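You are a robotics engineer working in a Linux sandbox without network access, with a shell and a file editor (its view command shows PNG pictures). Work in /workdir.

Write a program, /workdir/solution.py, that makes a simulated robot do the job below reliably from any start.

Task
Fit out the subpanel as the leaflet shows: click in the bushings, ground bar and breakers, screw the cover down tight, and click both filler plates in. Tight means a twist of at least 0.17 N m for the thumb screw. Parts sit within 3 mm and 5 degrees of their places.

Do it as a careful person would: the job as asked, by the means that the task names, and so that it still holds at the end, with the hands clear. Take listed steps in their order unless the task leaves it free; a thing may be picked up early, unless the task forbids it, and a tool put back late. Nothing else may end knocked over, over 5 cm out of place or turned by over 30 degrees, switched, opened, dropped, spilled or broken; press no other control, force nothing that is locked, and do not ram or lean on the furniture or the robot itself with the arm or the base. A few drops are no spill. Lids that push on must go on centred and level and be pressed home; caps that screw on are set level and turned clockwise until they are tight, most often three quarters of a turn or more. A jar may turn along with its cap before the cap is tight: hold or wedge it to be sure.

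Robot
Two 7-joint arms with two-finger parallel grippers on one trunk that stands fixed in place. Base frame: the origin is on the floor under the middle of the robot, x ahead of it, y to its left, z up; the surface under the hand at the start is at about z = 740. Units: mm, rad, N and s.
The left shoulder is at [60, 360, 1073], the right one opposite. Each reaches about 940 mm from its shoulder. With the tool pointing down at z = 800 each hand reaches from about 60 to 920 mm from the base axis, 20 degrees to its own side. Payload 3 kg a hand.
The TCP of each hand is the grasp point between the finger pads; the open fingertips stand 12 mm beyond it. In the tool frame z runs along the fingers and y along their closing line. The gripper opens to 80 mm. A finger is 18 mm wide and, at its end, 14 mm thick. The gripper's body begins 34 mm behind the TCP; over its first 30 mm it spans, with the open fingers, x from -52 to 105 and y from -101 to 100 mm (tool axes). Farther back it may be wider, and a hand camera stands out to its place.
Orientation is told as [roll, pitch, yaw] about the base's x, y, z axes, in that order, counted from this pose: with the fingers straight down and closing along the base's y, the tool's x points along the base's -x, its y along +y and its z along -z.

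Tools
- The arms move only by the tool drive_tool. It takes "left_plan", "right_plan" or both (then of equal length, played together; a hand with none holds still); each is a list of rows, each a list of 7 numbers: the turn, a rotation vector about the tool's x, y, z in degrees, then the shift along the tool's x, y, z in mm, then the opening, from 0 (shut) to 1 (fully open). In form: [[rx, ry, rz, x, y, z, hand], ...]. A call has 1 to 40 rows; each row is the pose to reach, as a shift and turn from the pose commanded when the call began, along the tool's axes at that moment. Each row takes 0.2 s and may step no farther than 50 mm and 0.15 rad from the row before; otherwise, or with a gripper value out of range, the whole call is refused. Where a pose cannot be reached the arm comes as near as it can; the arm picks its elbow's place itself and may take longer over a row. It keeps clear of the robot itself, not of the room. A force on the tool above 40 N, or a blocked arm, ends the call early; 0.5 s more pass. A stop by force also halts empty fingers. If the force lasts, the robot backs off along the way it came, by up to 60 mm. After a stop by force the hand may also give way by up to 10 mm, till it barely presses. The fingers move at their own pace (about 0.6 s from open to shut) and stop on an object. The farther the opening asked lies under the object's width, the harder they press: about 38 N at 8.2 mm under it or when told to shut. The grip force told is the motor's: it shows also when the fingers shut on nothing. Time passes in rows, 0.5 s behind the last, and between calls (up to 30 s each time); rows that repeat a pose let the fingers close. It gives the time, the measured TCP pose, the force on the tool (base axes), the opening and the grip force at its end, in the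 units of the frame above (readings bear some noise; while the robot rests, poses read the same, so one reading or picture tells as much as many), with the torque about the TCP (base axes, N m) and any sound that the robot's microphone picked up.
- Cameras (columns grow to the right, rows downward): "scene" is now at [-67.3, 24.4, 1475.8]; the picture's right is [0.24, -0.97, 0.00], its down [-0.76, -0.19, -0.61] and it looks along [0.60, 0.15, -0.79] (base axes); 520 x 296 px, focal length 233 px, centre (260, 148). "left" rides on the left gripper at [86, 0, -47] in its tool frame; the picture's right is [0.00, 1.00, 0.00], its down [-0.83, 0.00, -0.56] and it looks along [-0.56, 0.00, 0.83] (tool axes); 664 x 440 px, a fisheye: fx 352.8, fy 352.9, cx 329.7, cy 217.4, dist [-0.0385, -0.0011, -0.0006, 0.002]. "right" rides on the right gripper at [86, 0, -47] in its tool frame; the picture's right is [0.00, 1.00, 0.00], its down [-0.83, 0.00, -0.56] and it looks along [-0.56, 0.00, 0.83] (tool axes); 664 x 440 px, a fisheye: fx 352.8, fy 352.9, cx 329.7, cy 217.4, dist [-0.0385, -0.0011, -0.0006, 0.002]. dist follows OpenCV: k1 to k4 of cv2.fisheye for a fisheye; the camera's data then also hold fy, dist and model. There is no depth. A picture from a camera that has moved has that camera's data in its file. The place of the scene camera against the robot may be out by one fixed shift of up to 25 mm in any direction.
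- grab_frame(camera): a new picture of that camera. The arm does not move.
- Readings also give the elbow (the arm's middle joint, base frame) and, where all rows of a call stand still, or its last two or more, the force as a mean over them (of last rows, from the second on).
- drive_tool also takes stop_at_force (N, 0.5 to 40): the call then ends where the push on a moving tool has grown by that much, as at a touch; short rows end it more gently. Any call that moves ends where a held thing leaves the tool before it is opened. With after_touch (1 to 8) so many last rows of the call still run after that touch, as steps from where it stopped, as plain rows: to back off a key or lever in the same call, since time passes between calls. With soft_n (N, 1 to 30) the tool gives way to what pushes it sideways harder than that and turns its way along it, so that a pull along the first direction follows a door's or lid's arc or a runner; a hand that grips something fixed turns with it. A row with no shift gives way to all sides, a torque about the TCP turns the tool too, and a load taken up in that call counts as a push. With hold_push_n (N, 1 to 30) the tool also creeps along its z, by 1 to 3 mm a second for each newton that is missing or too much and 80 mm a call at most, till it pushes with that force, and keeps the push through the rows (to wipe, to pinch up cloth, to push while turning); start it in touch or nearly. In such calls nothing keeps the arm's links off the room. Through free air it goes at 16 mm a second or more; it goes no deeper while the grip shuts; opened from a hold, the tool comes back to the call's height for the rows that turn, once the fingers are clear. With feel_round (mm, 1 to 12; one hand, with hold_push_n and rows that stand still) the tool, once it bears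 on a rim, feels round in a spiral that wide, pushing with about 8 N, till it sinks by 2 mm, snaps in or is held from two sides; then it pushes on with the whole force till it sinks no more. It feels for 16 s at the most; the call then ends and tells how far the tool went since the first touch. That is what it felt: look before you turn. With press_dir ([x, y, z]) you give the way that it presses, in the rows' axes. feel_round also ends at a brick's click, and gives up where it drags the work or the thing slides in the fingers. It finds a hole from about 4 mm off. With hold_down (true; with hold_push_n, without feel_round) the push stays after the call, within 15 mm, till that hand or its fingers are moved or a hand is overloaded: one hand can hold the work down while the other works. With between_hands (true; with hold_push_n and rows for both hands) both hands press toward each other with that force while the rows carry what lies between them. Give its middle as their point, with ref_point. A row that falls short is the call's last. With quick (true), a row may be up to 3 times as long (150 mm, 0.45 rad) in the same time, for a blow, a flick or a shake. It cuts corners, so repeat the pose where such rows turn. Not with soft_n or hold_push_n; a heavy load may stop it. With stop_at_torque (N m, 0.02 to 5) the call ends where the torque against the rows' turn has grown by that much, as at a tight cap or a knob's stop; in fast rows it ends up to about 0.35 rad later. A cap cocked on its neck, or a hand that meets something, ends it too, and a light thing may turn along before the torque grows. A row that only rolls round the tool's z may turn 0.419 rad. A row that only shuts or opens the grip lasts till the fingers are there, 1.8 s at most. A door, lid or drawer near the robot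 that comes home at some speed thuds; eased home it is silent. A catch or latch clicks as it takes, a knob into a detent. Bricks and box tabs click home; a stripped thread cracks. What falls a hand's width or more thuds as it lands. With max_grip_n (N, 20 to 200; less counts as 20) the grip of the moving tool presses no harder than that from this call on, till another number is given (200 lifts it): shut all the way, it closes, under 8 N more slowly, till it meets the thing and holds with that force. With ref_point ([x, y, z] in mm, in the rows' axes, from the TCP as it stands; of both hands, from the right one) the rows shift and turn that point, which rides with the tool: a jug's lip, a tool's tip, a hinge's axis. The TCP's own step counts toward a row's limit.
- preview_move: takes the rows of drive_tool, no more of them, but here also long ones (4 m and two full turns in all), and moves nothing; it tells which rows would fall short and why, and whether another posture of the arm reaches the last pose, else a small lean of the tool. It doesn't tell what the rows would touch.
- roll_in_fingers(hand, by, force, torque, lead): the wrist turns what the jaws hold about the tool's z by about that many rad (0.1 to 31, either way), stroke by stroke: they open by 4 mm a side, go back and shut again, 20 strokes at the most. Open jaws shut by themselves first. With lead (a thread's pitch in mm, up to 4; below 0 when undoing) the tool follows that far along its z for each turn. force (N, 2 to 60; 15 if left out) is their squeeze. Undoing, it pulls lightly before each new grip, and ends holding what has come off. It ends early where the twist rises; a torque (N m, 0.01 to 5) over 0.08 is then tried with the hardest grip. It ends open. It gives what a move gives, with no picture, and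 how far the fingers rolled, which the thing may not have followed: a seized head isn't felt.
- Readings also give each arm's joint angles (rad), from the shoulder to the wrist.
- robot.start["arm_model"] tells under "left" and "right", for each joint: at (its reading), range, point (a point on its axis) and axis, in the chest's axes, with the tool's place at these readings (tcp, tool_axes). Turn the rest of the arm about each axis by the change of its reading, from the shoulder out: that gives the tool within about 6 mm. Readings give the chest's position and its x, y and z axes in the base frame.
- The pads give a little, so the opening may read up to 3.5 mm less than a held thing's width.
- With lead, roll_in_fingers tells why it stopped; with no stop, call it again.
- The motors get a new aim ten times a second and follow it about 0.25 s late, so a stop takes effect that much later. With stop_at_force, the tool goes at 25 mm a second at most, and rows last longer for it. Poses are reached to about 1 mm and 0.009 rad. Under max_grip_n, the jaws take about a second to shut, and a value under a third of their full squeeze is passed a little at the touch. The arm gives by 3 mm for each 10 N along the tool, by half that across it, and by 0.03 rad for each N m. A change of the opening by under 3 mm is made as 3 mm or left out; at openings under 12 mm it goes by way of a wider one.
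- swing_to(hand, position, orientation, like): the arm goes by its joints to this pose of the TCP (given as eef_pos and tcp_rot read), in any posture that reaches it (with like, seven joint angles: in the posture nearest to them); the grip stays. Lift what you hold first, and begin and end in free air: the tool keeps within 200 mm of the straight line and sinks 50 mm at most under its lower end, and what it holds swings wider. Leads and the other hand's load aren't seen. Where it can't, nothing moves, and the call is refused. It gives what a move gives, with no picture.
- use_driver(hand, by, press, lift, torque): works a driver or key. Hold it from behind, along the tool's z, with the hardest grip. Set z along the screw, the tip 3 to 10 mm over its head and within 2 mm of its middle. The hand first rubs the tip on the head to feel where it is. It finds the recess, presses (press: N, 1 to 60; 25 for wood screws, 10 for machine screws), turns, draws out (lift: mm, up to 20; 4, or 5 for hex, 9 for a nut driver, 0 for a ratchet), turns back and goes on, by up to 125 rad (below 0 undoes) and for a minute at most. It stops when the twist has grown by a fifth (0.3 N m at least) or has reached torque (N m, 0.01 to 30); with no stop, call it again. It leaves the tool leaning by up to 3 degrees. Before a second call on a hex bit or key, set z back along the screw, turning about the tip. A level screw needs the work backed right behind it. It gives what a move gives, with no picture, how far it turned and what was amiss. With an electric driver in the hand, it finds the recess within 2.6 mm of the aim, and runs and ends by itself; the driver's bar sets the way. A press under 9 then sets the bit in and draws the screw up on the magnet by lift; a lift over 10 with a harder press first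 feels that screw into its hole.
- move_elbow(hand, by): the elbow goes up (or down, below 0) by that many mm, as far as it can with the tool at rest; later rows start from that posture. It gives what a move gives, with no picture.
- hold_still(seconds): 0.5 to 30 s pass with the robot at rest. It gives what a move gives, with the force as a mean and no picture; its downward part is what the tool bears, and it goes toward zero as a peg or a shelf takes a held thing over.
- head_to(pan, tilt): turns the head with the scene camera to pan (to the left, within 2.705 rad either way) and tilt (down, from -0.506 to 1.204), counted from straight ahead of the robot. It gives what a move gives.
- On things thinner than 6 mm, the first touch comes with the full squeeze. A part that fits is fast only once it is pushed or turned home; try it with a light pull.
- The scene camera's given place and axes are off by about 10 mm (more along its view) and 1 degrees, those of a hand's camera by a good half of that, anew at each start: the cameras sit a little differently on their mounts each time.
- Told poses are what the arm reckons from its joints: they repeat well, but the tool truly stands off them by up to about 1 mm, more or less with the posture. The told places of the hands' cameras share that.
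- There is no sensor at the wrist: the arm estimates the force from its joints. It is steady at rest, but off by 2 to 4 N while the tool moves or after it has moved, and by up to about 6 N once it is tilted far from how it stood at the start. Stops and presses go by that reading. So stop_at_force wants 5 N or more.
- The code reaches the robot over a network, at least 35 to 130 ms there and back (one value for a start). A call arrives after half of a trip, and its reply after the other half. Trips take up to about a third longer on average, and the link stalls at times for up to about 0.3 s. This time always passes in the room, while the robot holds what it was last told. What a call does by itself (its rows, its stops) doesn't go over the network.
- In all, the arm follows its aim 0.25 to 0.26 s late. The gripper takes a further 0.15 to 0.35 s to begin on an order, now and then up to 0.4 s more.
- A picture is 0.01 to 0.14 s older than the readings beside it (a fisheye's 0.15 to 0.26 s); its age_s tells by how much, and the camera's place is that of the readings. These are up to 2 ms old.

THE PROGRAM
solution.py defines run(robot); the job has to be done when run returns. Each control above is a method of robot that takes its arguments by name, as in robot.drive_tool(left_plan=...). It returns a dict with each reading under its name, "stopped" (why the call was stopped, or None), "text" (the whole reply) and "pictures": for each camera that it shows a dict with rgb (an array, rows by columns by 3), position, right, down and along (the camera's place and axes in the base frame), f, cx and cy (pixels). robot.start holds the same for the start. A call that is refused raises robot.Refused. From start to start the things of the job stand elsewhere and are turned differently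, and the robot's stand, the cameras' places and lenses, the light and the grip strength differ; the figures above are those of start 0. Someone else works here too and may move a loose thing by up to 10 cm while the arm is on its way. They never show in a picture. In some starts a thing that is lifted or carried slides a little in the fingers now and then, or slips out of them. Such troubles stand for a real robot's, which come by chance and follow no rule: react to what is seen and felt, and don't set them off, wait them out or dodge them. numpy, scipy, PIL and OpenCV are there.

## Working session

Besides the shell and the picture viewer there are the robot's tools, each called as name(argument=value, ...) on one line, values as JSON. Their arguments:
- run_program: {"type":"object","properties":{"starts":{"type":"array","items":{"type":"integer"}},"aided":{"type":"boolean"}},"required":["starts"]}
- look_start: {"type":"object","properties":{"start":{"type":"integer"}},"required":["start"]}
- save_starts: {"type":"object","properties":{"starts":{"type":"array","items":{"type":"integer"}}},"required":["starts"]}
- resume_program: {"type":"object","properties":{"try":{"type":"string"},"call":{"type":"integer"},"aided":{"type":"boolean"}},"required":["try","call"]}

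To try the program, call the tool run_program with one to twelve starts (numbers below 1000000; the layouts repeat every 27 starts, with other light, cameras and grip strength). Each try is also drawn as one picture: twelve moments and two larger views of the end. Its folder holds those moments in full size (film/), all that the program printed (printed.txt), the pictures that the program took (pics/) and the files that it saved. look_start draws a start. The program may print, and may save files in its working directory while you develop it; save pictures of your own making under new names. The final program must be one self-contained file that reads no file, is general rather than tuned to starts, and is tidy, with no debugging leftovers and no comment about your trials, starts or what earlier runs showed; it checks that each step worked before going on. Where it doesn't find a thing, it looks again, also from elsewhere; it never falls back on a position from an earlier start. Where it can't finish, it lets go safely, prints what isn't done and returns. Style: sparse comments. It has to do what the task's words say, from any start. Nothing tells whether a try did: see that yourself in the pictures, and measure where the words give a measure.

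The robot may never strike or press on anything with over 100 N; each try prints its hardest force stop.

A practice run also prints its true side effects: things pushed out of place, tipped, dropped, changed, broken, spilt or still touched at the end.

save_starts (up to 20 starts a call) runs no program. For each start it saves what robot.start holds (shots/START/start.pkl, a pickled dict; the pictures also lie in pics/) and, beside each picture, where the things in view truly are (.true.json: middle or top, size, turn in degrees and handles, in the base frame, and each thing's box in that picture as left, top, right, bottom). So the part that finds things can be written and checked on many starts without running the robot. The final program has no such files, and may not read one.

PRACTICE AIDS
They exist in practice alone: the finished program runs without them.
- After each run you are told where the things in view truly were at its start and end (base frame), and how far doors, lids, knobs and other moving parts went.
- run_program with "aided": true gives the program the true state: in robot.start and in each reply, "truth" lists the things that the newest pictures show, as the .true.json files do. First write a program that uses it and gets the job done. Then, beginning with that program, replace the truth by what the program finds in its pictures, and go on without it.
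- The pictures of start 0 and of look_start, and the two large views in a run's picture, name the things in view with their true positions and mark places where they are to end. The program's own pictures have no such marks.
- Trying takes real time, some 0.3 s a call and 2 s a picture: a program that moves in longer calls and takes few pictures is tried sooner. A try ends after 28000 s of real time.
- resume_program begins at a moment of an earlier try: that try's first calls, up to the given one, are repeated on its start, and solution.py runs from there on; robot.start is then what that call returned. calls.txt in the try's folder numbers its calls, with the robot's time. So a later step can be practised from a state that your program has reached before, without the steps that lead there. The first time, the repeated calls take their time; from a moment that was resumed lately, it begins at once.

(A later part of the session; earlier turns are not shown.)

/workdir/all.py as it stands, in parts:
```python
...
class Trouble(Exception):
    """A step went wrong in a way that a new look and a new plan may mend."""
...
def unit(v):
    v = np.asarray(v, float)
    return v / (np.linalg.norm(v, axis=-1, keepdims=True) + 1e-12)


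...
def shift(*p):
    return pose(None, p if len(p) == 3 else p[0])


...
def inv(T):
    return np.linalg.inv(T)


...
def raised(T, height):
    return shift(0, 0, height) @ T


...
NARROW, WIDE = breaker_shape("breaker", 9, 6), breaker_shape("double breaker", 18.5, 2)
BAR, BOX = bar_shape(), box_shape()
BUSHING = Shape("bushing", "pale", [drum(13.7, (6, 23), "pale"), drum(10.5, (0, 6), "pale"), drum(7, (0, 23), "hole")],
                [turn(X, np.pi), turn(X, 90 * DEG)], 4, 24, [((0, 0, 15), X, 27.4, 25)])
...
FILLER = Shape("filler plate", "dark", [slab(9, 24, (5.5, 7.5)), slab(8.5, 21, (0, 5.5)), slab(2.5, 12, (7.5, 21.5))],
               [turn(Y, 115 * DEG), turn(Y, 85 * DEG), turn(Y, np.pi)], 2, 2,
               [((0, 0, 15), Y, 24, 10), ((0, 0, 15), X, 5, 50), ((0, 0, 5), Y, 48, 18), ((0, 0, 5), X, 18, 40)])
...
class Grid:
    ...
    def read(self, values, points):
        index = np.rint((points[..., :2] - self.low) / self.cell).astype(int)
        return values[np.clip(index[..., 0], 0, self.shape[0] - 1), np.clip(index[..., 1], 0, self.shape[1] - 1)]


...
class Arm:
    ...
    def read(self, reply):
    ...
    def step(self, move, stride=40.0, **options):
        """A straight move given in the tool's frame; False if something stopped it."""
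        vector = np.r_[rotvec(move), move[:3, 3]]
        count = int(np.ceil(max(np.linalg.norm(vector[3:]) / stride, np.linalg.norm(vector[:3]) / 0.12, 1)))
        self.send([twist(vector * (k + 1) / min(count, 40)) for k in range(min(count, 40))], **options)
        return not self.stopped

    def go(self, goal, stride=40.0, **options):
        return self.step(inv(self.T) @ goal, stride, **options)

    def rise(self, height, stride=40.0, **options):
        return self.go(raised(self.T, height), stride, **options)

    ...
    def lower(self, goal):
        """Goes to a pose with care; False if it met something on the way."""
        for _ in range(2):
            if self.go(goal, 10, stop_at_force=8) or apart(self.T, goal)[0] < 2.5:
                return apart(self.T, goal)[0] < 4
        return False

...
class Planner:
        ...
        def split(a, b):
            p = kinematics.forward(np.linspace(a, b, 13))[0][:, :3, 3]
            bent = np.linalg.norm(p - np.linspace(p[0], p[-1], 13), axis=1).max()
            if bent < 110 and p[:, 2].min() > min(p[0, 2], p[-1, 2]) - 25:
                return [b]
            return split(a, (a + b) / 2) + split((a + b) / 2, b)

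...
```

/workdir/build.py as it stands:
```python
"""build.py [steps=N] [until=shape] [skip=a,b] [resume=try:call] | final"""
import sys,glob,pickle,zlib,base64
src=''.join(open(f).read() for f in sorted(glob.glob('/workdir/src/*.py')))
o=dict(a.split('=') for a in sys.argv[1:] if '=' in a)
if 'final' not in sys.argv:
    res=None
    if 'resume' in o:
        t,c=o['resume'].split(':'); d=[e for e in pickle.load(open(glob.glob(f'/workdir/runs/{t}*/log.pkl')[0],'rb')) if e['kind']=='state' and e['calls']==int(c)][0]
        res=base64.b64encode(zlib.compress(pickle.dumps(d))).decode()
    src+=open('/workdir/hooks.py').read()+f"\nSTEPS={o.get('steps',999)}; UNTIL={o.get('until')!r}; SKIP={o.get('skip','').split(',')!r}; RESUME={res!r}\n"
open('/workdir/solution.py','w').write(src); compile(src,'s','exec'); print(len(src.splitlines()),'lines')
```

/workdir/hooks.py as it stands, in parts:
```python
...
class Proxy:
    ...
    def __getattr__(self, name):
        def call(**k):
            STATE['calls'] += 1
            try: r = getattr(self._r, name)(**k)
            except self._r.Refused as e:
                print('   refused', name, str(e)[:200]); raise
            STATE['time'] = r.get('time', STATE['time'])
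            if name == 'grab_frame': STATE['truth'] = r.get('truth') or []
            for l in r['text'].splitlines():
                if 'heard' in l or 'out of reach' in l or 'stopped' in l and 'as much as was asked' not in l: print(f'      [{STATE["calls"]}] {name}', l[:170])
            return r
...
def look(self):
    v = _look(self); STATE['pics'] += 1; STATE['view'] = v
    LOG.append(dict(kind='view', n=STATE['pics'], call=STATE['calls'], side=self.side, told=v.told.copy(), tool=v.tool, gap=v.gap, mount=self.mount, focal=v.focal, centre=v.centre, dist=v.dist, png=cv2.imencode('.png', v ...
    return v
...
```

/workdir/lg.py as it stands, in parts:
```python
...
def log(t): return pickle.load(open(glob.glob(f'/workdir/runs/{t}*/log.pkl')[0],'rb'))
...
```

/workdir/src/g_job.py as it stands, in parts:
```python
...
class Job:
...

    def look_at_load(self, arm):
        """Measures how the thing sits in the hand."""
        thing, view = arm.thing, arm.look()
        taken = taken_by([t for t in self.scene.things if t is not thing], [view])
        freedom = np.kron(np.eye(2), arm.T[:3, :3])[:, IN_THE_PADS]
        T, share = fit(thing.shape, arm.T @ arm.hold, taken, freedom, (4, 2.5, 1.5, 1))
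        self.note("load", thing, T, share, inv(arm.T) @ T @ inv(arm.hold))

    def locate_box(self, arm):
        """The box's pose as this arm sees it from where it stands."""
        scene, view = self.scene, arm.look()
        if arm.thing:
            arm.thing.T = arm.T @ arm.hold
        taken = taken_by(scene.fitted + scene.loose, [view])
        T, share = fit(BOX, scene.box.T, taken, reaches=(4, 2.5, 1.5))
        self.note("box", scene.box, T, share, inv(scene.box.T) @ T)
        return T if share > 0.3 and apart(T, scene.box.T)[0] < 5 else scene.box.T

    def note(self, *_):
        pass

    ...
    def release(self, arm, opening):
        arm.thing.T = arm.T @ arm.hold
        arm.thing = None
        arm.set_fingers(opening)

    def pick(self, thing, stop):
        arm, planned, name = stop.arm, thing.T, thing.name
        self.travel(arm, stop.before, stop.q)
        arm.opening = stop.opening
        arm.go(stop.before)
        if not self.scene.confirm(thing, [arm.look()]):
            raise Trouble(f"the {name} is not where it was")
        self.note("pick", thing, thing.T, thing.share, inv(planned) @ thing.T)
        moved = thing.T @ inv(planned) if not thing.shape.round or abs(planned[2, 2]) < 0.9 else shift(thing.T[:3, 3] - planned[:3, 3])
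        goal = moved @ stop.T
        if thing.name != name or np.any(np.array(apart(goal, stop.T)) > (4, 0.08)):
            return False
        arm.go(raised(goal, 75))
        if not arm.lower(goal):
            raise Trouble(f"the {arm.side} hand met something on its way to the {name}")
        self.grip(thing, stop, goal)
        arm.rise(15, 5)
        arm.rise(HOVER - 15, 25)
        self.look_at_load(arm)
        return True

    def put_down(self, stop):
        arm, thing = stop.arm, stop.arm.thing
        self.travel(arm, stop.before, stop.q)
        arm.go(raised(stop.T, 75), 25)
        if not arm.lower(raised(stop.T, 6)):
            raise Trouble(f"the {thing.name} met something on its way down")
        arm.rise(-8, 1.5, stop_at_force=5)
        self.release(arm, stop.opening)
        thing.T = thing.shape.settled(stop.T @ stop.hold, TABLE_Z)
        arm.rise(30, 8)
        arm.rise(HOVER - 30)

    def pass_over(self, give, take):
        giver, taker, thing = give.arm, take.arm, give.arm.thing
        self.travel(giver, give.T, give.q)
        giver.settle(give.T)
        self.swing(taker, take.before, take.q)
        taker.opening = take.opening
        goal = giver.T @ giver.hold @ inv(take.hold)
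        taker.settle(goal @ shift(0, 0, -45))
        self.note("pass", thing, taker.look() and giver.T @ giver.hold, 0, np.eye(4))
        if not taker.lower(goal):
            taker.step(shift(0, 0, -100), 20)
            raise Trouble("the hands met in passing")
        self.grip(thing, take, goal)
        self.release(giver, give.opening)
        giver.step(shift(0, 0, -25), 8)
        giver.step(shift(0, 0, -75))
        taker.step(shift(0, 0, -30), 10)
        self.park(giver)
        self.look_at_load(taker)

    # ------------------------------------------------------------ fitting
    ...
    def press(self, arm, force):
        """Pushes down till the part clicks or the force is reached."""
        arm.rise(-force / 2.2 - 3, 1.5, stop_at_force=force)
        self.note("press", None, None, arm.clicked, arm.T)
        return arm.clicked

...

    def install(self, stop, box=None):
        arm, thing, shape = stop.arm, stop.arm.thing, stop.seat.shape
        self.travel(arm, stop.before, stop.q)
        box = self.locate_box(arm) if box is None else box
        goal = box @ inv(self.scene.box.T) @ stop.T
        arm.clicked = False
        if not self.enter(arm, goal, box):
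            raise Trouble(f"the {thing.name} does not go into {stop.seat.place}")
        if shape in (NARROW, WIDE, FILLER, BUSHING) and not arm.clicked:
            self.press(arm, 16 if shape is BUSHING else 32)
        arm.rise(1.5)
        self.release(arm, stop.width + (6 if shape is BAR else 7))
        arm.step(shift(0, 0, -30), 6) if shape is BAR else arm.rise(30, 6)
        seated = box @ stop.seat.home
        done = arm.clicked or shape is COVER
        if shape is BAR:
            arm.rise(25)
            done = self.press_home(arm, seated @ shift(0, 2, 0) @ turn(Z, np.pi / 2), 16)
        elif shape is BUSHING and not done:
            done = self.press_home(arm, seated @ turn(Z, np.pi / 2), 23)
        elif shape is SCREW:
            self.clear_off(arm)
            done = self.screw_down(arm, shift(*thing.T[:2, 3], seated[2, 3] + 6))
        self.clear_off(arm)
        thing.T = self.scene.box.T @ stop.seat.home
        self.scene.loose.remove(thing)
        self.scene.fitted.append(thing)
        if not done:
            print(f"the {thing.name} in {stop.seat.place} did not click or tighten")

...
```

```bash
cd /workdir; cat lg.py; cat /tmp/p.py; ls /tmp/*.pkl | head -80; cat /tmp/q.py
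```

```text
exec(open('/tmp/o.py').read())
def log(t): return pickle.load(open(glob.glob(f'/workdir/runs/{t}*/log.pkl')[0],'rb'))
def view(L,n):
    e=[e for e in L if e['kind']=='view' and e['n']==n][0]; T=e['told']
    return View(dict(rgb=cv2.imdecode(e['png'],1),right=T[:3,0],down=T[:3,1],along=T[:3,2],position=T[:3,3],f=e['focal'][0],fy=e['focal'][1],cx=e['centre'][0],cy=e['centre'][1],dist=e['dist']),e['tool'],e['gap'],e['mount'])
def fits(L,n): return [e for e in L if e['kind']=='fit' and e['n']==n]
def mk(p): return Thing(SH[p[0]],p[1],p[2],p[3])
if __name__=='__main__' and len(sys.argv)>2 and sys.argv[0].endswith('lg.py'):
    L=log(sys.argv[1]); ims=[]
    for n in map(int,sys.argv[2:]):
        v=view(L,n); im=draw(v,[Thing(SH[e['shape']],e['T']) for e in fits(L,n)]); cv2.putText(im,str(n),(5,20),0,0.6,(0,255,255),2); ims.append(im)
    cv2.imwrite('/tmp/a.png',stack([ims[k:k+2] for k in range(0,len(ims),2)]))
exec(open('/tmp/o.py').read())
class Fake: pass
def load(s):
    r=Fake(); r.start=pickle.load(open(f'shots/{s%27}/start.pkl','rb')); arms=[Arm(r,'left'),Arm(r,'right')]
    sc=Scene(); ts=dets(s); sc.box=[t for t in ts if t.shape is BOX][0]; sc.loose=[t for t in ts if t.shape is not BOX]
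    H,sc.open=pickle.load(open(f'/tmp/fix{s}.pkl','rb')); sc.fixed=Relief(TABLE,H)
    return sc,arms
def tilt(T): return int(np.arccos(np.clip(-T[2,2],-1,1))/DEG)
def simulate(s,sc=None,arms=None):
    if sc is None: sc,arms=load(s)
    log=[]; t0=time.time(); n=0
    for group0 in seats():
        group=list(group0); tries=0
        while group:
            tries+=1; res=choose(sc,arms,group)
            if not res or tries>5*len(group0)+2:
                t=[t for t in sc.loose if t.name==group[0].name][0]
                log.append(f'**STUCK {t.name[:12]}{restno(t)}@{t.middle[:2].round().astype(int).tolist()}**'); sc.loose.remove(t); group.pop(); continue
            t,p,goal=res; pl=Planner(sc,arms,t); arm,hold,w=p.arm,p.hold,p.width; n+=1
            txt=t.shape.name.split()[-1][:3]+('W' if t.shape is WIDE else '')+f'{restno(t)}{arm.side[0]}{tilt(p.T)}'
            e=apart(p.T@hold@np.eye(4),t.T)[1] if not t.shape.round else np.arccos(np.clip((p.T@hold)[:3,2]@t.T[:3,2],-1,1))
            if t.shape.symmetry==2: e=min(e,apart(p.T@hold@t.shape.alike[1],t.T)[1])
            if e>0.01: txt+=f'(skew{int(e/DEG)})'
            st=pl.to_table(arm,hold,w,away=goal.middle) if goal else pl.onward(arm,hold,w,group)
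            if isinstance(st,tuple):
                k=st[1]; txt+='>pass'; st=pl.onward(k.arm,k.hold,k.width,group,True)
            if not st: log.append(txt+'**NOWHERE**'); continue
            t.T=st.T@st.hold
            if st.seat:
                sc.loose.remove(t); sc.fitted.append(t); group.remove(st.seat)
                if tilt(p.T)>16 or 'pass' in txt or 'skew' in txt: log.append(txt+f'>in{tilt(st.T)}')
            else:
                t.T=t.shape.settled(t.T,740); log.append(txt+f'>{"AWAY" if goal else restno(t)}:{tilt(st.T)}')
    print(s,int(time.time()-t0),'s',n,'picks',' '.join(log),flush=True)
if __name__=='__main__':
    for s in map(int,sys.argv[1:]): simulate(s)
/tmp/det27.pkl
/tmp/det28.pkl
/tmp/det29.pkl
/tmp/det30.pkl
/tmp/det31.pkl
/tmp/det32.pkl
/tmp/det33.pkl
/tmp/det34.pkl
/tmp/det35.pkl
/tmp/det36.pkl
/tmp/det37.pkl
/tmp/det38.pkl
/tmp/det39.pkl
/tmp/det40.pkl
/tmp/det41.pkl
/tmp/det42.pkl
/tmp/det43.pkl
/tmp/det44.pkl
/tmp/det45.pkl
/tmp/det46.pkl
/tmp/det47.pkl
/tmp/det48.pkl
/tmp/det49.pkl
/tmp/det50.pkl
/tmp/det51.pkl
/tmp/det52.pkl
/tmp/det53.pkl
/tmp/fix27.pkl
/tmp/fix28.pkl
/tmp/fix29.pkl
/tmp/fix30.pkl
/tmp/fix31.pkl
/tmp/fix32.pkl
/tmp/fix33.pkl
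/tmp/fix34.pkl
/tmp/fix35.pkl
/tmp/fix36.pkl
/tmp/fix37.pkl
/tmp/fix38.pkl
/tmp/fix39.pkl
/tmp/fix40.pkl
/tmp/fix41.pkl
/tmp/fix42.pkl
/tmp/fix43.pkl
/tmp/fix44.pkl
/tmp/fix45.pkl
/tmp/fix46.pkl
/tmp/fix47.pkl
/tmp/fix48.pkl
/tmp/fix49.pkl
/tmp/fix50.pkl
/tmp/fix51.pkl
/tmp/fix52.pkl
/tmp/fix53.pkl
exec(open('/tmp/p.py').read().split("if __name__")[0])
cases=[(29,748,173),(28,783,-58),(31,676,245),(33,767,200),(35,748,203),(36,560,173),(38,771,210),(44,793,246),(45,774,140),(49,755,8),(52,774,237),(42,726,121),(39,717,10),(48,717,200),(30,745,142)]
ims=[]
for s,x,y in cases:
    sc,arms=load(s); t=min(sc.loose,key=lambda t:np.linalg.norm(t.middle[:2]-(x,y))); sc.loose=[u for u in sc.loose if u.shape is not BUSHING]
    t0=time.time(); n=[len(Planner(sc,arms,t,without=w).picks(t.T,skewed=k)) for w in ((),sc.loose) for k in (0,1)]
    H=sc.fixed.on(FINE).with_things(sc.things).heights
    print(s,t.name,restno(t),n,round(time.time()-t0))
    H=np.pad(H,200); i,j=int(x-190+200),int(y+760+200); im=cv2.applyColorMap(np.uint8(np.clip(H[i-130:i+130,j-130:j+130],0,110)*2.3),cv2.COLORMAP_TURBO)[::-1,::-1].copy()
    cv2.putText(im,f'{s} r{restno(t)} {n}',(3,250),0,0.45,(255,255,255)); cv2.circle(im,(130,130),2,(255,255,255),-1); ims.append(im)
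cv2.imwrite('/tmp/a.png',stack([ims[k:k+5] for k in range(0,len(ims),5)]))
```

```bash
cd /workdir; mkdir -p tools; cp /tmp/o.py /tmp/p.py /tmp/q.py /tmp/d.py tools/; cp /tmp/det*.pkl /tmp/fix*.pkl tools/; cat /tmp/o.py dev.py; export OMP_NUM_THREADS=1 OPENBLAS_NUM_THREADS=1; python - <<'E'
exec(open('lg.py').read().split("if __name__")[0])
for t in ('022_start43','022_start37'):
  L=log(t)
  print([(e['side'][0],e['told'][:3,3].round().astype(int).tolist()) for e in L if e['kind']=='view'][:33])
E
```

```text
exec(open('/workdir/dev.py').read())
def ortho(v,T,xr,yr,sc=5,step=10):
    xs=np.arange(*xr,1/sc); ys=np.arange(*yr,1/sc)[::-1]
    P=np.dstack([*np.meshgrid(xs,ys),np.zeros((len(ys),len(xs)))])
    im=np.ascontiguousarray(sample((255*(v.rgb/255.)**0.7).astype(np.uint8),v.project(apply(T,P)))[...,::-1])
    for x in range(int(np.ceil(xr[0]/step))*step,xr[1],step):
        u=int((x-xr[0])*sc); cv2.line(im,(u,0),(u,7),(0,255,255),1); cv2.line(im,(u,im.shape[0]-7),(u,im.shape[0]),(0,255,255),1); cv2.putText(im,str(x),(u+1,17),0,0.3,(0,255,255))
        for y in range(int(np.ceil(yr[0]/step))*step,yr[1],step): cv2.circle(im,(u,int((yr[1]-y)*sc)-1),1,(255,255,0),-1)
    for y in range(int(np.ceil(yr[0]/step))*step,yr[1],step): cv2.putText(im,str(y),(0,int((yr[1]-y)*sc)+2),0,0.3,(0,255,255))
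    return im
def stack(rows):
    rows=[np.hstack([np.pad(i,((0,max(j.shape[0] for j in r)-i.shape[0]),(0,4),(0,0))) for i in r]) for r in rows]
    w=max(r.shape[1] for r in rows); return np.vstack([np.pad(r,((0,4),(0,w-r.shape[1]),(0,0))) for r in rows])
SH={s.name:s for s in PARTS+[BOX,COVER]}
def dets(s): return [Thing(SH[n],T,c) for n,c,T in pickle.load(open(f'/tmp/det{s}.pkl','rb'))]
def views(s):
    vs,tr=loaded(glob.glob(f'runs/01[6-9]_start{s}/survey.pkl')[0]); return vs['left']+vs['right']
import glob,pickle,time,sys
exec(compile(''.join(open(f).read() for f in sorted(glob.glob('/workdir/src/*.py'))),'all.py','exec'))
open('/workdir/all.py','w').write(''.join(open(f).read() for f in sorted(glob.glob('/workdir/src/*.py'))))
np.set_printoptions(precision=2,suppress=True,linewidth=160)
def toolpose(r,h): return pose(Rotation.from_euler('xyz',r[h+'_tcp_rot']).as_matrix()@DOWN,r[h+'_eef_pos'])
def survey(f):
    o=pickle.load(open(f,'rb')); vs={'left':[],'right':[]}; tr={}
    for e in o:
        h=e['hand']; vs[h].append(View(e['pic'],toolpose(e['r'],h),e['r'][h+'_finger_gap'],np.zeros(6)))
        for t in e['truth'] or []: tr[tuple(t['centre'])]=t
    for h in vs:
        d=np.mean([v.told[:3,3]-(v.tool@CAMERA)[:3,3] for v in vs[h]],0)
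        for v in vs[h]: v.told[:3,3]-=d; v.mount(np.zeros(6))
    import json,re
    lay=int(re.search(r'start(\d+)',f).group(1))%27
    for g in glob.glob(f'/workdir/shots/{lay}/pics/*.true.json'):
        for t in json.load(open(g))['things']: tr.setdefault(tuple(t['centre']),t)
    return vs,list(tr.values())
import os
def loaded(f):
    vs,tr=survey(f); cf=f+'.cal'
    if os.path.exists(cf): cs=pickle.load(open(cf,'rb'))
    else: cs={h:calibrate(vs[h],Grid((200,-750),(1000,850),1.5))[0] for h in vs}; pickle.dump(cs,open(cf,'wb'))
    for h in vs:
        for v in vs[h]: v.mount(cs[h])
    return vs,tr
def shape_of(n): return {'cable bushing':BUSHING,'ground bar':BAR,'thumb screw':SCREW,'panel cover':COVER,'fifty amp breaker':WIDE,'thirty amp breaker':WIDE}.get(n,NARROW)
def near(vs,p,n=8,ang=1.0):
    return sorted([v for v in vs if np.hypot(*(v.eye-p)[:2])<ang*(v.eye[2]-740) and sample(v.valid.view(np.uint8),v.project(np.array([p])))[0]],key=lambda v:np.linalg.norm(v.eye-p))[:n]
def restno(t): return int(np.argmax([r[2,:3]@t.T[2,:3] for r in t.shape.rests]))
def draw(v,things,sc=1):
    im=cv2.resize((255*(v.rgb/255.)**0.7).astype(np.uint8),None,fx=sc,fy=sc,interpolation=cv2.INTER_CUBIC)
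    for t in things:
        if (t.middle-v.eye)@v.T[:3,2]<0: continue
        for p in v.project(outline(t.shape,t.T,v.eye)[0]): cv2.circle(im,tuple(((p+.5)*sc).astype(int)),0 if sc<2 else 1,(0,255,0),-1)
        for s in t.shape.solids:
            if s.look!=t.shape.look and s.look!='hole':
                for p in v.project(apply(t.T,s.corners)): cv2.circle(im,tuple(((p+.5)*sc).astype(int)),0 if sc<2 else 1,(255,0,255),-1)
    return np.ascontiguousarray(im[::-1,::-1,::-1])
[('l', [370, 185, 907]), ('l', [284, 100, 907]), ('l', [456, 100, 907]), ('l', [334, 135, 980]), ('l', [406, 135, 980]), ('l', [405, 64, 980]), ('l', [334, 64, 980]), ('l', [570, 99, 1070]), ('l', [780, 80, 1150]), ('l', [820, 299, 1150]), ('l', [800, 518, 1140]), ('l', [600, 329, 1070]), ('l', [600, 619, 1070]), ('l', [330, 560, 1070]), ('l', [330, 319, 1070]), ('r', [284, 101, 908]), ('r', [370, 16, 908]), ('r', [456, 101, 908]), ('r', [406, 137, 980]), ('r', [405, 66, 981]), ('r', [334, 65, 981]), ('r', [330, -78, 1071]), ('r', [570, -98, 1071]), ('r', [789, -89, 1151]), ('r', [849, -279, 1150]), ('r', [829, -499, 1141]), ('r', [600, -329, 1071]), ('r', [599, -578, 1071]), ('r', [330, -319, 1071]), ('r', [330, -558, 1071]), ('r', [639, -427, 942]), ('r', [639, -427, 942]), ('r', [576, -60, 947])]
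[('l', [370, 186, 907]), ('l', [284, 100, 907]), ('l', [456, 99, 907]), ('l', [334, 135, 980]), ('l', [406, 136, 980]), ('l', [405, 64, 980]), ('l', [335, 64, 980]), ('l', [570, 99, 1070]), ('l', [779, 80, 1150]), ('l', [819, 298, 1150]), ('l', [800, 518, 1140]), ('l', [600, 329, 1069]), ('l', [600, 619, 1070]), ('l', [330, 559, 1070]), ('l', [331, 320, 1070]), ('r', [284, 102, 907]), ('r', [370, 16, 908]), ('r', [456, 101, 908]), ('r', [406, 137, 981]), ('r', [406, 65, 980]), ('r', [335, 65, 980]), ('r', [331, -79, 1071]), ('r', [570, -98, 1071]), ('r', [790, -89, 1150]), ('r', [850, -279, 1150]), ('r', [830, -499, 1141]), ('r', [600, -329, 1071]), ('r', [600, -579, 1071]), ('r', [330, -319, 1070]), ('r', [330, -559, 1071]), ('r', [661, -286, 942]), ('r', [661, -286, 942]), ('r', [575, -60, 946])]
```

```bash
cd /workdir; python - <<'E'
import re
p='hooks.py'; s=open(p).read()
s=s.replace("""                print('   refused', name, str(e)[:200]); raise""","""                STATE['calls'] -= 1; print('   refused', name, str(e)[:200]); raise""")
open(p,'w').write(s)
p='src/g_job.py'; s=open(p).read()
a=s.index("    def look_at_load"); b=s.index("    def locate_box")
s=s[:a]+s[b:]
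s=s.replace("        self.look_at_load(arm)\n","").replace("        self.look_at_load(taker)\n","")
s=s.replace("""        self.note("pass", thing, taker.look() and giver.T @ giver.hold, 0, np.eye(4))\n""","")
s=s.replace("""        if not arm.lower(raised(stop.T, 6)):
            raise Trouble(f"the {thing.name} met something on its way down")
        arm.rise(-8, 1.5, stop_at_force=5)
""","""        if not arm.lower(raised(stop.T, 14)):
            raise Trouble(f"the {thing.name} met something on its way down")
        arm.rise(-16, 1.5, stop_at_force=5)
        self.note("down", None, None, arm.T[2, 3] - stop.T[2, 3], inv(stop.T) @ arm.T)
""")
s=s.replace("""        if shape in (NARROW, WIDE, FILLER, BUSHING) and not arm.clicked:
            self.press(arm, 16 if shape is BUSHING else 32)
        arm.rise(1.5)
        self.release(arm, stop.width + (6 if shape is BAR else 7))
        arm.step(shift(0, 0, -30), 6) if shape is BAR else arm.rise(30, 6)
""","""        if shape in (NARROW, WIDE, FILLER) and not arm.clicked:
            self.press(arm, 32)
        arm.rise(1.5)
        self.release(arm, stop.width + (3.5 if shape is BUSHING else 6))
        self.draw_back(arm, -30 * arm.T[:3, 2] if shape is BAR else 30 * Z)
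""")
s=s.replace("""    def install(self""","""    def draw_back(self, arm, way):
        \"\"\"Takes the open hand off a part in the box, edging toward the box's middle if it catches.\"\"\"
        goal, inward = shift(way) @ arm.T, unit((self.scene.box.middle - arm.T[:3, 3]) * (1, 1, 0))
        for k in range(4):
            if arm.go(shift(2 * k * inward) @ goal, 6, stop_at_force=12):
                return
            arm.go(shift(2 * inward - Z) @ arm.T)

    def install(self""")
open(p,'w').write(s)
E
python build.py
```

```text
2034 lines
```

run_program(starts=[64,67,70,80], aided=true)

```text
start 64: the program ran to its end; ended at 1461 s after 971 calls; force stops 2, the hardest at 41 N; side effects: none; picture: runs/023_start64/film.png
truly, at the start (base frame, mm): panel cover middle [582.0, 415.0, 759.0], turned 104.0 degrees; cable bushing middle [854.0, -310.0, 751.0], turned 148.0 degrees; cable bushing middle [861.0, -369.0, 751.0], turned -151.0 degrees; cable bushing middle [685.0, -368.0, 751.0], turned 2.0 degrees; ground bar middle [779.0, 279.0, 745.0], turned 88.0 degrees; fifty amp breaker middle [521.0, -202.0, 759.0], turned -155.0 degrees; thirty amp breaker middle [335.0, -229.0, 759.0], turned 68.0 degrees; twenty amp breaker middle [714.0, -490.0, 749.0], turned -126.0 degrees; ground fault breaker middle [444.0, -513.0, 749.0], turned -168.0 degrees; fifteen amp breaker middle [358.0, -376.0, 749.0], turned 102.0 degrees; twenty amp breaker middle [733.0, 19.0, 749.0], turned 32.0 degrees; ground fault breaker middle [334.0, -105.0, 749.0], turned -13.0 degrees; fifteen amp breaker middle [646.0, -255.0, 749.0], turned -154.0 degrees; thumb screw middle [689.0, -170.0, 755.0], turned -108.0 degrees; thumb screw middle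 [743.0, -209.0, 755.0], turned 76.0 degrees; thumb screw middle [499.0, -403.0, 755.0], turned 85.0 degrees
truly, at the end (base frame, mm): panel cover middle [592.0, 26.0, 832.0], turned -90.0 degrees; fifty amp breaker middle [590.0, 125.0, 800.0], turned -90.0 degrees; thirty amp breaker middle [590.0, 87.0, 800.0], turned -91.0 degrees; twenty amp breaker middle [589.0, 1.0, 800.0], turned -90.0 degrees; ground fault breaker middle [590.0, 40.0, 799.0], turned -90.0 degrees; fifteen amp breaker middle [590.0, 21.0, 799.0], turned -90.0 degrees; twenty amp breaker middle [590.0, 58.0, 799.0], turned -90.0 degrees; ground fault breaker middle [590.0, -17.0, 799.0], turned -90.0 degrees; fifteen amp breaker middle [590.0, -36.0, 799.0], turned -90.0 degrees; thumb screw middle [689.0, -170.0, 755.0], turned -108.0 degrees; thumb screw middle [743.0, -209.0, 755.0], turned 76.0 degrees; thumb screw middle [499.0, -403.0, 755.0], turned 85.0 degrees; thumb screw middle [736.0, -178.0, 755.0], turned 101.0 degrees; filler plate middle [807.0, -4.0, 751.0], turned 159.0 degrees; leaflet middle [949.0, 50.0, 873.0], turned -90.0 degrees
l heard: pop, pop
      [939] drive_tool heard: snap
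   [941|80] feel 23.0 [ 0.8  1.9 23.2] [ 0.3  0.1 -0.3]
   [947|80] feel 19.3 [-2.   1.2 19.5] [0.3 0.1 0.1]
   [953|80] feel 18.1 [-2.1 -0.1 18.6] [ 0.6 -0.4  0.1]
   [959|80] feel 18.1 [-0.4 -0.8 18.6] [0.7 0.2 0. ]
      [963] drive_tool heard: pop, pop, pop
      [964] drive_tool heard: snap
      [965] drive_tool heard: pop
   [965|80] feel 19.9 [ 6.  -1.9 20.1] [ 0.3 -0.6  0.1]
the cover does not go into the box
      [967] drive_tool stopped in row 4 (left hand): the held thing left the tool; the commanded pose is now the measured one
Traceback (most recent call last):
  File "solution.py", line 1948, in run
    self.advance(self.groups[0])
    ~~~~~~~~~~~~^^^^^^^^^^^^^^^^
  File "solution.py", line 2014, in advance
    _advance(self, group)
    ~~~~~~~~^^^^^^^^^^^^^
  File "solution.py", line 1920, in advance
    self.install(stop, box)
    ~~~~~~~~~~~~^^^^^^^^^^^
  File "solution.py", line 2021, in g
    return f(self, *a, **k)
  File "solution.py", line 1868, in install
    raise Trouble(f"the {thing.name} does not go into {stop.seat.place}")
<run_path>.Trouble: the cover does not go into the box

During handling of the above exception, another exception occurred:

Traceback (most recent call last):
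  File "solution.py", line 2028, in run
    try: job.run()
         ~~~~~~~^^
  File "solution.py", line 1951, in run
    self.recover(trouble)
    ~~~~~~~~~~~~^^^^^^^^^
  File "solution.py", line 1933, in recover
    self.clear_off(arm)
    ~~~~~~~~~~~~~~^^^^^
  File "solution.py", line 1647, in clear_off
    if height > 5 and arm.go(raised(arm.T, min(25, height)), 8, stop_at_force=20):
                      ~~~~~~^^^^^^^^^^^^^^^^^^^^^^^^^^^^^^^^^^^^^^^^^^^^^^^^^^^^^
  File "solution.py", line 889, in go
    return self.step(inv(self.T) @ goal, stride, **options)
           ~~~~~~~~~^^^^^^^^^^^^^^^^^^^^^^^^^^^^^^^^^^^^^^^
  File "solution.py", line 885, in step
    self.send([twist(vector * (k + 1) / min(count, 40)) for k in range(min(count, 40))], **options)
    ~~~~~~~~~^^^^^^^^^^^^^^^^^^^^^^^^^^^^^^^^^^^^^^^^^^^^^^^^^^^^^^^^^^^^^^^^^^^^^^^^^^^^^^^^^^^^^^
  File "solution.py", line 879, in send
    self.read(self.robot.drive_tool(**{f"{self.side}_plan": plan}, **options))
    ~~~~~~~~~^^^^^^^^^^^^^^^^^^^^^^^^^^^^^^^^^^^^^^^^^^^^^^^^^^^^^^^^^^^^^^^^^
  File "solution.py", line 871, in read
    raise Lost(self)
<run_path>.Lost: the cover slipped out of the left hand
END call 967 t 1461.0 wall 1376

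start 67: the program ran to its end; ended at 2374 s after 1384 calls; force stops 1, the hardest at 44 N; side effects: none; picture: runs/023_start67/film.png
truly, at the start (base frame, mm): panel cover middle [626.0, 580.0, 759.0], turned 179.0 degrees; cable bushing middle [520.0, -90.0, 751.0], turned 26.0 degrees; cable bushing middle [551.0, -16.0, 751.0], turned 76.0 degrees; cable bushing middle [483.0, -320.0, 751.0], turned -29.0 degrees; cable bushing middle [692.0, -32.0, 751.0], turned -45.0 degrees; ground bar middle [720.0, 360.0, 745.0], turned 97.0 degrees; fifty amp breaker middle [325.0, -90.0, 759.0], turned -177.0 degrees; thirty amp breaker middle [426.0, 47.0, 759.0], turned 108.0 degrees; twenty amp breaker middle [592.0, -312.0, 749.0], turned -89.0 degrees; ground fault breaker middle [743.0, 126.0, 773.0], turned -4.0 degrees; fifteen amp breaker middle [709.0, -182.0, 749.0], turned 109.0 degrees; twenty amp breaker middle [558.0, -207.0, 749.0], turned 86.0 degrees; ground fault breaker middle [778.0, -298.0, 749.0], turned -34.0 degrees; fifteen amp breaker middle [687.0, -303.0, 749.0], turned 17.0 degrees; thumb screw middle [789.0, -217.0, 755.0], turned 106.0 degrees; thumb screw middle [756.0, -67.0, 755.0], turned -89.0 degrees
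truly, at the end (base frame, mm): panel cover middle [590.0, 179.0, 820.0], turned -90.0 degrees; ground bar middle [515.0, 180.0, 759.0], turned -90.0 degrees; fifty amp breaker middle [590.0, 275.0, 799.0], turned -90.0 degrees; thirty amp breaker middle [590.0, 237.0, 799.0], turned -90.0 degrees; twenty amp breaker middle [590.0, 151.0, 799.0], turned -90.0 degrees; ground fault breaker middle [590.0, 189.0, 799.0], turned -90.0 degrees; fifteen amp breaker middle [709.0, -182.0, 749.0], turned 109.0 degrees; twenty amp breaker middle [558.0, -207.0, 749.0], turned 86.0 degrees; ground fault breaker middle [590.0, 133.0, 799.0], turned -90.0 degrees; fifteen amp breaker middle [590.0, 114.0, 799.0], turned -90.0 degrees; thumb screw middle [507.0, 323.0, 819.0], turned -44.0 degrees; thumb screw middle [507.0, 37.0, 813.0], turned 67.0 degrees; thumb screw middle [806.0, 52.0, 755.0], turned 41.0 degrees; thumb screw middle [673.0, 37.0, 813.0], turned 115.0 degrees; filler plate middle [590.0, 75.0, 816.0], turned -90.0 degrees; filler plate middle [590.0, 94.0, 816.0], turned -89.0 degrees
used swing_to it found no way there; nothing moved
   refused swing_to it found no way there; nothing moved
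   refused swing_to it found no way there; nothing moved
   refused swing_to it found no way there; nothing moved
the right arm finds no clear way
== call 1157 t=2109 wall=1795 thumb screw
  pick thumb screw left [508. 323. 835.] tilt 0 w 24 
the thumb screw is not where it was
== call 1178 t=2137 wall=1821 thumb screw
  pick thumb screw left [508. 323. 835.] tilt 0 w 24 
the thumb screw is not where it was
== call 1197 t=2160 wall=1842 thumb screw
  pick thumb screw left [508. 323. 835.] tilt 0 w 24 
the thumb screw is not where it was
not done: thumb screw in corner 1
not done: thumb screw in corner 4
== call 1216 t=2183 wall=1863 filler plate
  pick filler plate left [784. 334. 762.] tilt 15 w 24 
   [1220|149] pick 0.84 [-0.3 -0.1  0. ] [0.  0.  0.4] truth-est [-36.1 -83.9   0.2] tilt 0
  put_down  left [368.  73. 762.] tilt 15 w 24 
   [1229|149] down -0.1 [-0.8 -0.  -0.1] [0.3 0.  0.1]
== call 1232 t=2211 wall=1887 filler plate
  pick filler plate right [371.  68. 760.] tilt 0 w 24 
   [1239|150] pick 0.81 [-1.4  0.7  0. ] [-0.   0.  -0.9] truth-est [136.9 -31.5  62.2] tilt 0
  install  right [590.  92. 826.] tilt 0 w 24 slot 11
   [1247|151] box 0.0 [0. 0. 0.] [ 0.  0. -0.]
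   [1256|151] feel 1.6 [ 0.7 -0.8  1.8] [-0.1  0.1  0.5]
      [1257] drive_tool heard: snap
   [1257|151] press True [89.   0.3 85.6]
== call 1262 t=2255 wall=1927 filler plate
  pick filler plate left [754. 251. 758.] tilt 22 w 5 
   [1269|152] pick 0.88 [-0.  -0.3  0. ] [ 0.   0.  -0.3] truth-est [-90.   21.8   5.2] tilt 0
the left hand did not get hold of the filler plate
== call 1290 t=2292 wall=1951 filler plate
  pick filler plate left [754. 251. 762.] tilt 15 w 5 
   [1294|158] pick 0.91 [-0.1  1.2  0. ] [0.  0.  0.4] truth-est [-87.2  22.1   5.2] tilt 0
  put_down  left [370.  95. 762.] tilt 15 w 5 
   [1303|158] down -0.1 [ 0.7 -0.2  0.3] [0.3 0.  0. ]
== call 1306 t=2320 wall=1972 filler plate
  pick filler plate right [368. 100. 760.] tilt 0 w 24 
   [1313|159] pick 0.81 [ 0.1 -0.7  0. ] [0. 0. 0.] truth-est [136.9 -62.3  62.2] tilt 0
  install  right [590.  73. 826.] tilt 0 w 24 slot 12
   [1321|160] box 0.45 [1.3 0.6 0. ] [ 0.   0.  -0.2]
   [1330|160] feel 4.5 [-0.   0.9  4.7] [ 0.3  0.1 -0.1]
   [1336|160] feel 1.0 [0.6 0.1 0.8] [ 0.2 -0.1  0.1]
      [1337] drive_tool heard: snap
   [1337|160] press True [108.2   0.1  85.5]
END call 1344 t 2374.4 wall 2019

start 70: the program ran to its end; ended at 2293 s after 1224 calls; force stops 0; side effects: none; picture: runs/023_start70/film.png
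truly, at the start (base frame, mm): panel cover middle [597.0, 442.0, 759.0], turned 73.0 degrees; cable bushing middle [700.0, -367.0, 751.0], turned -21.0 degrees; cable bushing middle [770.0, -246.0, 751.0], turned -53.0 degrees; cable bushing middle [799.0, -96.0, 751.0], turned 42.0 degrees; cable bushing middle [748.0, -308.0, 751.0], turned -20.0 degrees; ground bar middle [722.0, 163.0, 745.0], turned -112.0 degrees; fifty amp breaker middle [421.0, -457.0, 759.0], turned 83.0 degrees; thirty amp breaker middle [535.0, -195.0, 773.0], turned -93.0 degrees; twenty amp breaker middle [641.0, -220.0, 749.0], turned -161.0 degrees; ground fault breaker middle [433.0, -117.0, 749.0], turned 140.0 degrees; fifteen amp breaker middle [737.0, -474.0, 749.0], turned -115.0 degrees; twenty amp breaker middle [893.0, -269.0, 749.0], turned -168.0 degrees; ground fault breaker middle [367.0, -332.0, 749.0], turned 179.0 degrees; fifteen amp breaker middle [309.0, -122.0, 749.0], turned -146.0 degrees; thumb screw middle [560.0, -421.0, 755.0], turned -139.0 degrees; thumb screw middle [620.0, -348.0, 755.0], turned 10.0 degrees
truly, at the end (base frame, mm): panel cover middle [590.0, 31.0, 820.0], turned -90.0 degrees; fifty amp breaker middle [590.0, 125.0, 799.0], turned -90.0 degrees; thirty amp breaker middle [590.0, 88.0, 799.0], turned -90.0 degrees; twenty amp breaker middle [590.0, 59.0, 800.0], turned -90.0 degrees; ground fault breaker middle [590.0, -17.0, 799.0], turned -90.0 degrees; fifteen amp breaker middle [590.0, -36.0, 799.0], turned -90.0 degrees; twenty amp breaker middle [590.0, 2.0, 799.0], turned -90.0 degrees; ground fault breaker middle [590.0, 40.0, 799.0], turned -90.0 degrees; fifteen amp breaker middle [590.0, 21.0, 800.0], turned -90.0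 degrees; thumb screw middle [507.0, -113.0, 813.0], turned -46.0 degrees; thumb screw middle [673.0, -113.0, 813.0], turned -105.0 degrees; thumb screw middle [673.0, 173.0, 819.0], turned 105.0 degrees; thumb screw middle [507.0, 173.0, 813.0], turned 73.0 degrees; filler plate middle [590.0, -55.0, 816.0], turned 90.0 degrees
 roll the twist at the wrist rose to the torque asked for [142.8 -82.8  90.8]
      [994] drive_tool stopped in row 3 (right hand): the torque grew by the amount asked; the commanded pose is now the measured one
   [994|89] twist stopped in row 3 (right hand): the torque grew by the amount asked; the commanded pose is now the measured one [142.8 -82.8  90.8]
== call 997 t=1995 wall=1755 thumb screw
  pick thumb screw right [ 554. -355.  768.] tilt 7 w 24 
   [1001|90] pick 1.0 [0.1 0.1 0. ] [ 0.   0.  -0.6] truth-est [-0.6 -0.2  0. ] tilt 0
  install  right [673. 174. 830.] tilt 7 w 24 corner 1
   [1009|91] box 0.0 [0. 0. 0.] [ 0.  0. -0.]
   [1018|91] feel 4.5 [-0.3  0.   4.1] [ 0.   0.2 -0.1]
   refused swing_to it found no way there; nothing moved
   refused swing_to it found no way there; nothing moved
   refused swing_to it found no way there; nothing moved
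   refused swing_to it found no way there; nothing moved
the right arm finds no clear way
== call 1042 t=2060 wall=1810 thumb screw
  pick thumb screw left [673. 174. 839.] tilt 0 w 24 
the thumb screw is not where it was
== call 1063 t=2093 wall=1839 thumb screw
  pick thumb screw left [673. 174. 839.] tilt 0 w 24 
the thumb screw is not where it was
== call 1082 t=2122 wall=1865 thumb screw
  pick thumb screw left [673. 174. 839.] tilt 0 w 24 
the thumb screw is not where it was
not done: thumb screw in corner 1
== call 1101 t=2150 wall=1888 filler plate
  pick filler plate left [798.  67. 762.] tilt 22 w 5 
   [1105|115] pick 0.91 [0.4 1.1 0. ] [ 0.   0.  -0.1] truth-est [-141.    -8.6    5.2] tilt 0
  put_down  left [369.  37. 763.] tilt 22 w 5 
   [1114|115] down 0.2 [-0.1  0.1 -0.3] [-0.3 -0.2 -0.3]
== call 1117 t=2179 wall=1915 filler plate
  pick filler plate right [368.  41. 760.] tilt 0 w 24 
   [1124|116] pick 0.78 [-1.   0.1  0. ] [-0.  -0.   0.2] truth-est [ 136.1 -152.7   62.2] tilt 0
  install  right [590. -57. 826.] tilt 0 w 24 slot 11
   [1132|117] box 0.0 [0. 0. 0.] [ 0.  0. -0.]
   [1141|117] feel 1.2 [-0.7 -0.1  1.5] [ 0.1  0.2 -0.1]
      [1142] drive_tool heard: snap
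   [1142|117] press True [85.9 -0.4 85.7]
== call 1147 t=2223 wall=1956 filler plate
no hand can get at a filler plate
== call 1165 t=2245 wall=1974 filler plate
no hand can get at a filler plate
== call 1180 t=2260 wall=1986 filler plate
no hand can get at a filler plate
== call 1195 t=2274 wall=1998 filler plate
no hand can get at a filler plate
not done: filler plate in slot 12
END call 1212 t 2292.9 wall 2013

start 80: the program ran to its end; ended at 1247 s after 767 calls; force stops 0; side effects: none; picture: runs/023_start80/film.png
truly, at the start (base frame, mm): panel cover middle [480.0, 478.0, 759.0], turned -130.0 degrees; cable bushing middle [597.0, -72.0, 751.0], turned 171.0 degrees; cable bushing middle [854.0, -182.0, 751.0], turned -40.0 degrees; cable bushing middle [663.0, -62.0, 751.0], turned -128.0 degrees; cable bushing middle [858.0, -345.0, 751.0], turned -65.0 degrees; ground bar middle [746.0, 287.0, 745.0], turned 11.0 degrees; fifty amp breaker middle [689.0, -206.0, 759.0], turned -166.0 degrees; thirty amp breaker middle [437.0, 47.0, 759.0], turned -26.0 degrees; twenty amp breaker middle [734.0, -360.0, 749.0], turned -157.0 degrees; ground fault breaker middle [808.0, 38.0, 749.0], turned -160.0 degrees; fifteen amp breaker middle [761.0, -67.0, 749.0], turned 168.0 degrees; twenty amp breaker middle [607.0, -401.0, 749.0], turned 5.0 degrees; ground fault breaker middle [304.0, -106.0, 749.0], turned -145.0 degrees; fifteen amp breaker middle [479.0, -87.0, 749.0], turned 59.0 degrees; thumb screw middle [613.0, -126.0, 755.0], turned 42.0 degrees; thumb screw middle [800.0, -175.0, 761.0], turned 160.0 degrees
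truly, at the end (base frame, mm): panel cover middle [480.0, 478.0, 759.0], turned -130.0 degrees; fifty amp breaker middle [590.0, 225.0, 799.0], turned -90.0 degrees; thirty amp breaker middle [590.0, 187.0, 799.0], turned -90.0 degrees; twenty amp breaker middle [590.0, 159.0, 799.0], turned -90.0 degrees; ground fault breaker middle [329.0, 33.0, 749.0], turned 52.0 degrees; fifteen amp breaker middle [308.0, 201.0, 750.0], turned 75.0 degrees; twenty amp breaker middle [607.0, -401.0, 749.0], turned 5.0 degrees; ground fault breaker middle [590.0, 140.0, 799.0], turned -90.0 degrees; fifteen amp breaker middle [479.0, -87.0, 749.0], turned 59.0 degrees; thumb screw middle [613.0, -126.0, 755.0], turned 42.0 degrees; thumb screw middle [487.0, -277.0, 755.0], turned 151.0 degrees
thing moved
   refused swing_to it found no way there; nothing moved
   refused swing_to it found no way there; nothing moved
the right arm finds no clear way
  put_down  right [319. 214. 758.] tilt 22 w 42 
      [759] drive_tool stopped in row 3 (right hand): the held thing left the tool; the commanded pose is now the measured one
Traceback (most recent call last):
  File "solution.py", line 1948, in run
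    self.advance(self.groups[0])
    ~~~~~~~~~~~~^^^^^^^^^^^^^^^^
  File "solution.py", line 2014, in advance
    _advance(self, group)
    ~~~~~~~~^^^^^^^^^^^^^
  File "solution.py", line 1923, in advance
    self.put_down(stop)
    ~~~~~~~~~~~~~^^^^^^
  File "solution.py", line 2021, in g
    return f(self, *a, **k)
  File "solution.py", line 1750, in put_down
    self.travel(arm, stop.before, stop.q)
    ~~~~~~~~~~~^^^^^^^^^^^^^^^^^^^^^^^^^^
  File "solution.py", line 1642, in travel
    self.swing(arm, T, q)
    ~~~~~~~~~~^^^^^^^^^^^
  File "solution.py", line 1633, in swing
    raise Trouble(f"the {arm.side} arm finds no clear way")
<run_path>.Trouble: the right arm finds no clear way

During handling of the above exception, another exception occurred:

Traceback (most recent call last):
  File "solution.py", line 2028, in run
    try: job.run()
         ~~~~~~~^^
  File "solution.py", line 1951, in run
    self.recover(trouble)
    ~~~~~~~~~~~~^^^^^^^^^
  File "solution.py", line 1936, in recover
    self.put_down(self.planner().to_table(arm, arm.hold, arm.width))
    ~~~~~~~~~~~~~^^^^^^^^^^^^^^^^^^^^^^^^^^^^^^^^^^^^^^^^^^^^^^^^^^^
  File "solution.py", line 2021, in g
    return f(self, *a, **k)
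  File "solution.py", line 1751, in put_down
    arm.go(raised(stop.T, 75), 25)
    ~~~~~~^^^^^^^^^^^^^^^^^^^^^^^^
  File "solution.py", line 889, in go
    return self.step(inv(self.T) @ goal, stride, **options)
           ~~~~~~~~~^^^^^^^^^^^^^^^^^^^^^^^^^^^^^^^^^^^^^^^
  File "solution.py", line 885, in step
    self.send([twist(vector * (k + 1) / min(count, 40)) for k in range(min(count, 40))], **options)
    ~~~~~~~~~^^^^^^^^^^^^^^^^^^^^^^^^^^^^^^^^^^^^^^^^^^^^^^^^^^^^^^^^^^^^^^^^^^^^^^^^^^^^^^^^^^^^^^
  File "solution.py", line 879, in send
    self.read(self.robot.drive_tool(**{f"{self.side}_plan": plan}, **options))
    ~~~~~~~~~^^^^^^^^^^^^^^^^^^^^^^^^^^^^^^^^^^^^^^^^^^^^^^^^^^^^^^^^^^^^^^^^^
  File "solution.py", line 871, in read
    raise Lost(self)
<run_path>.Lost: the blue breaker slipped out of the right hand
END call 759 t 1247.3 wall 1142
```

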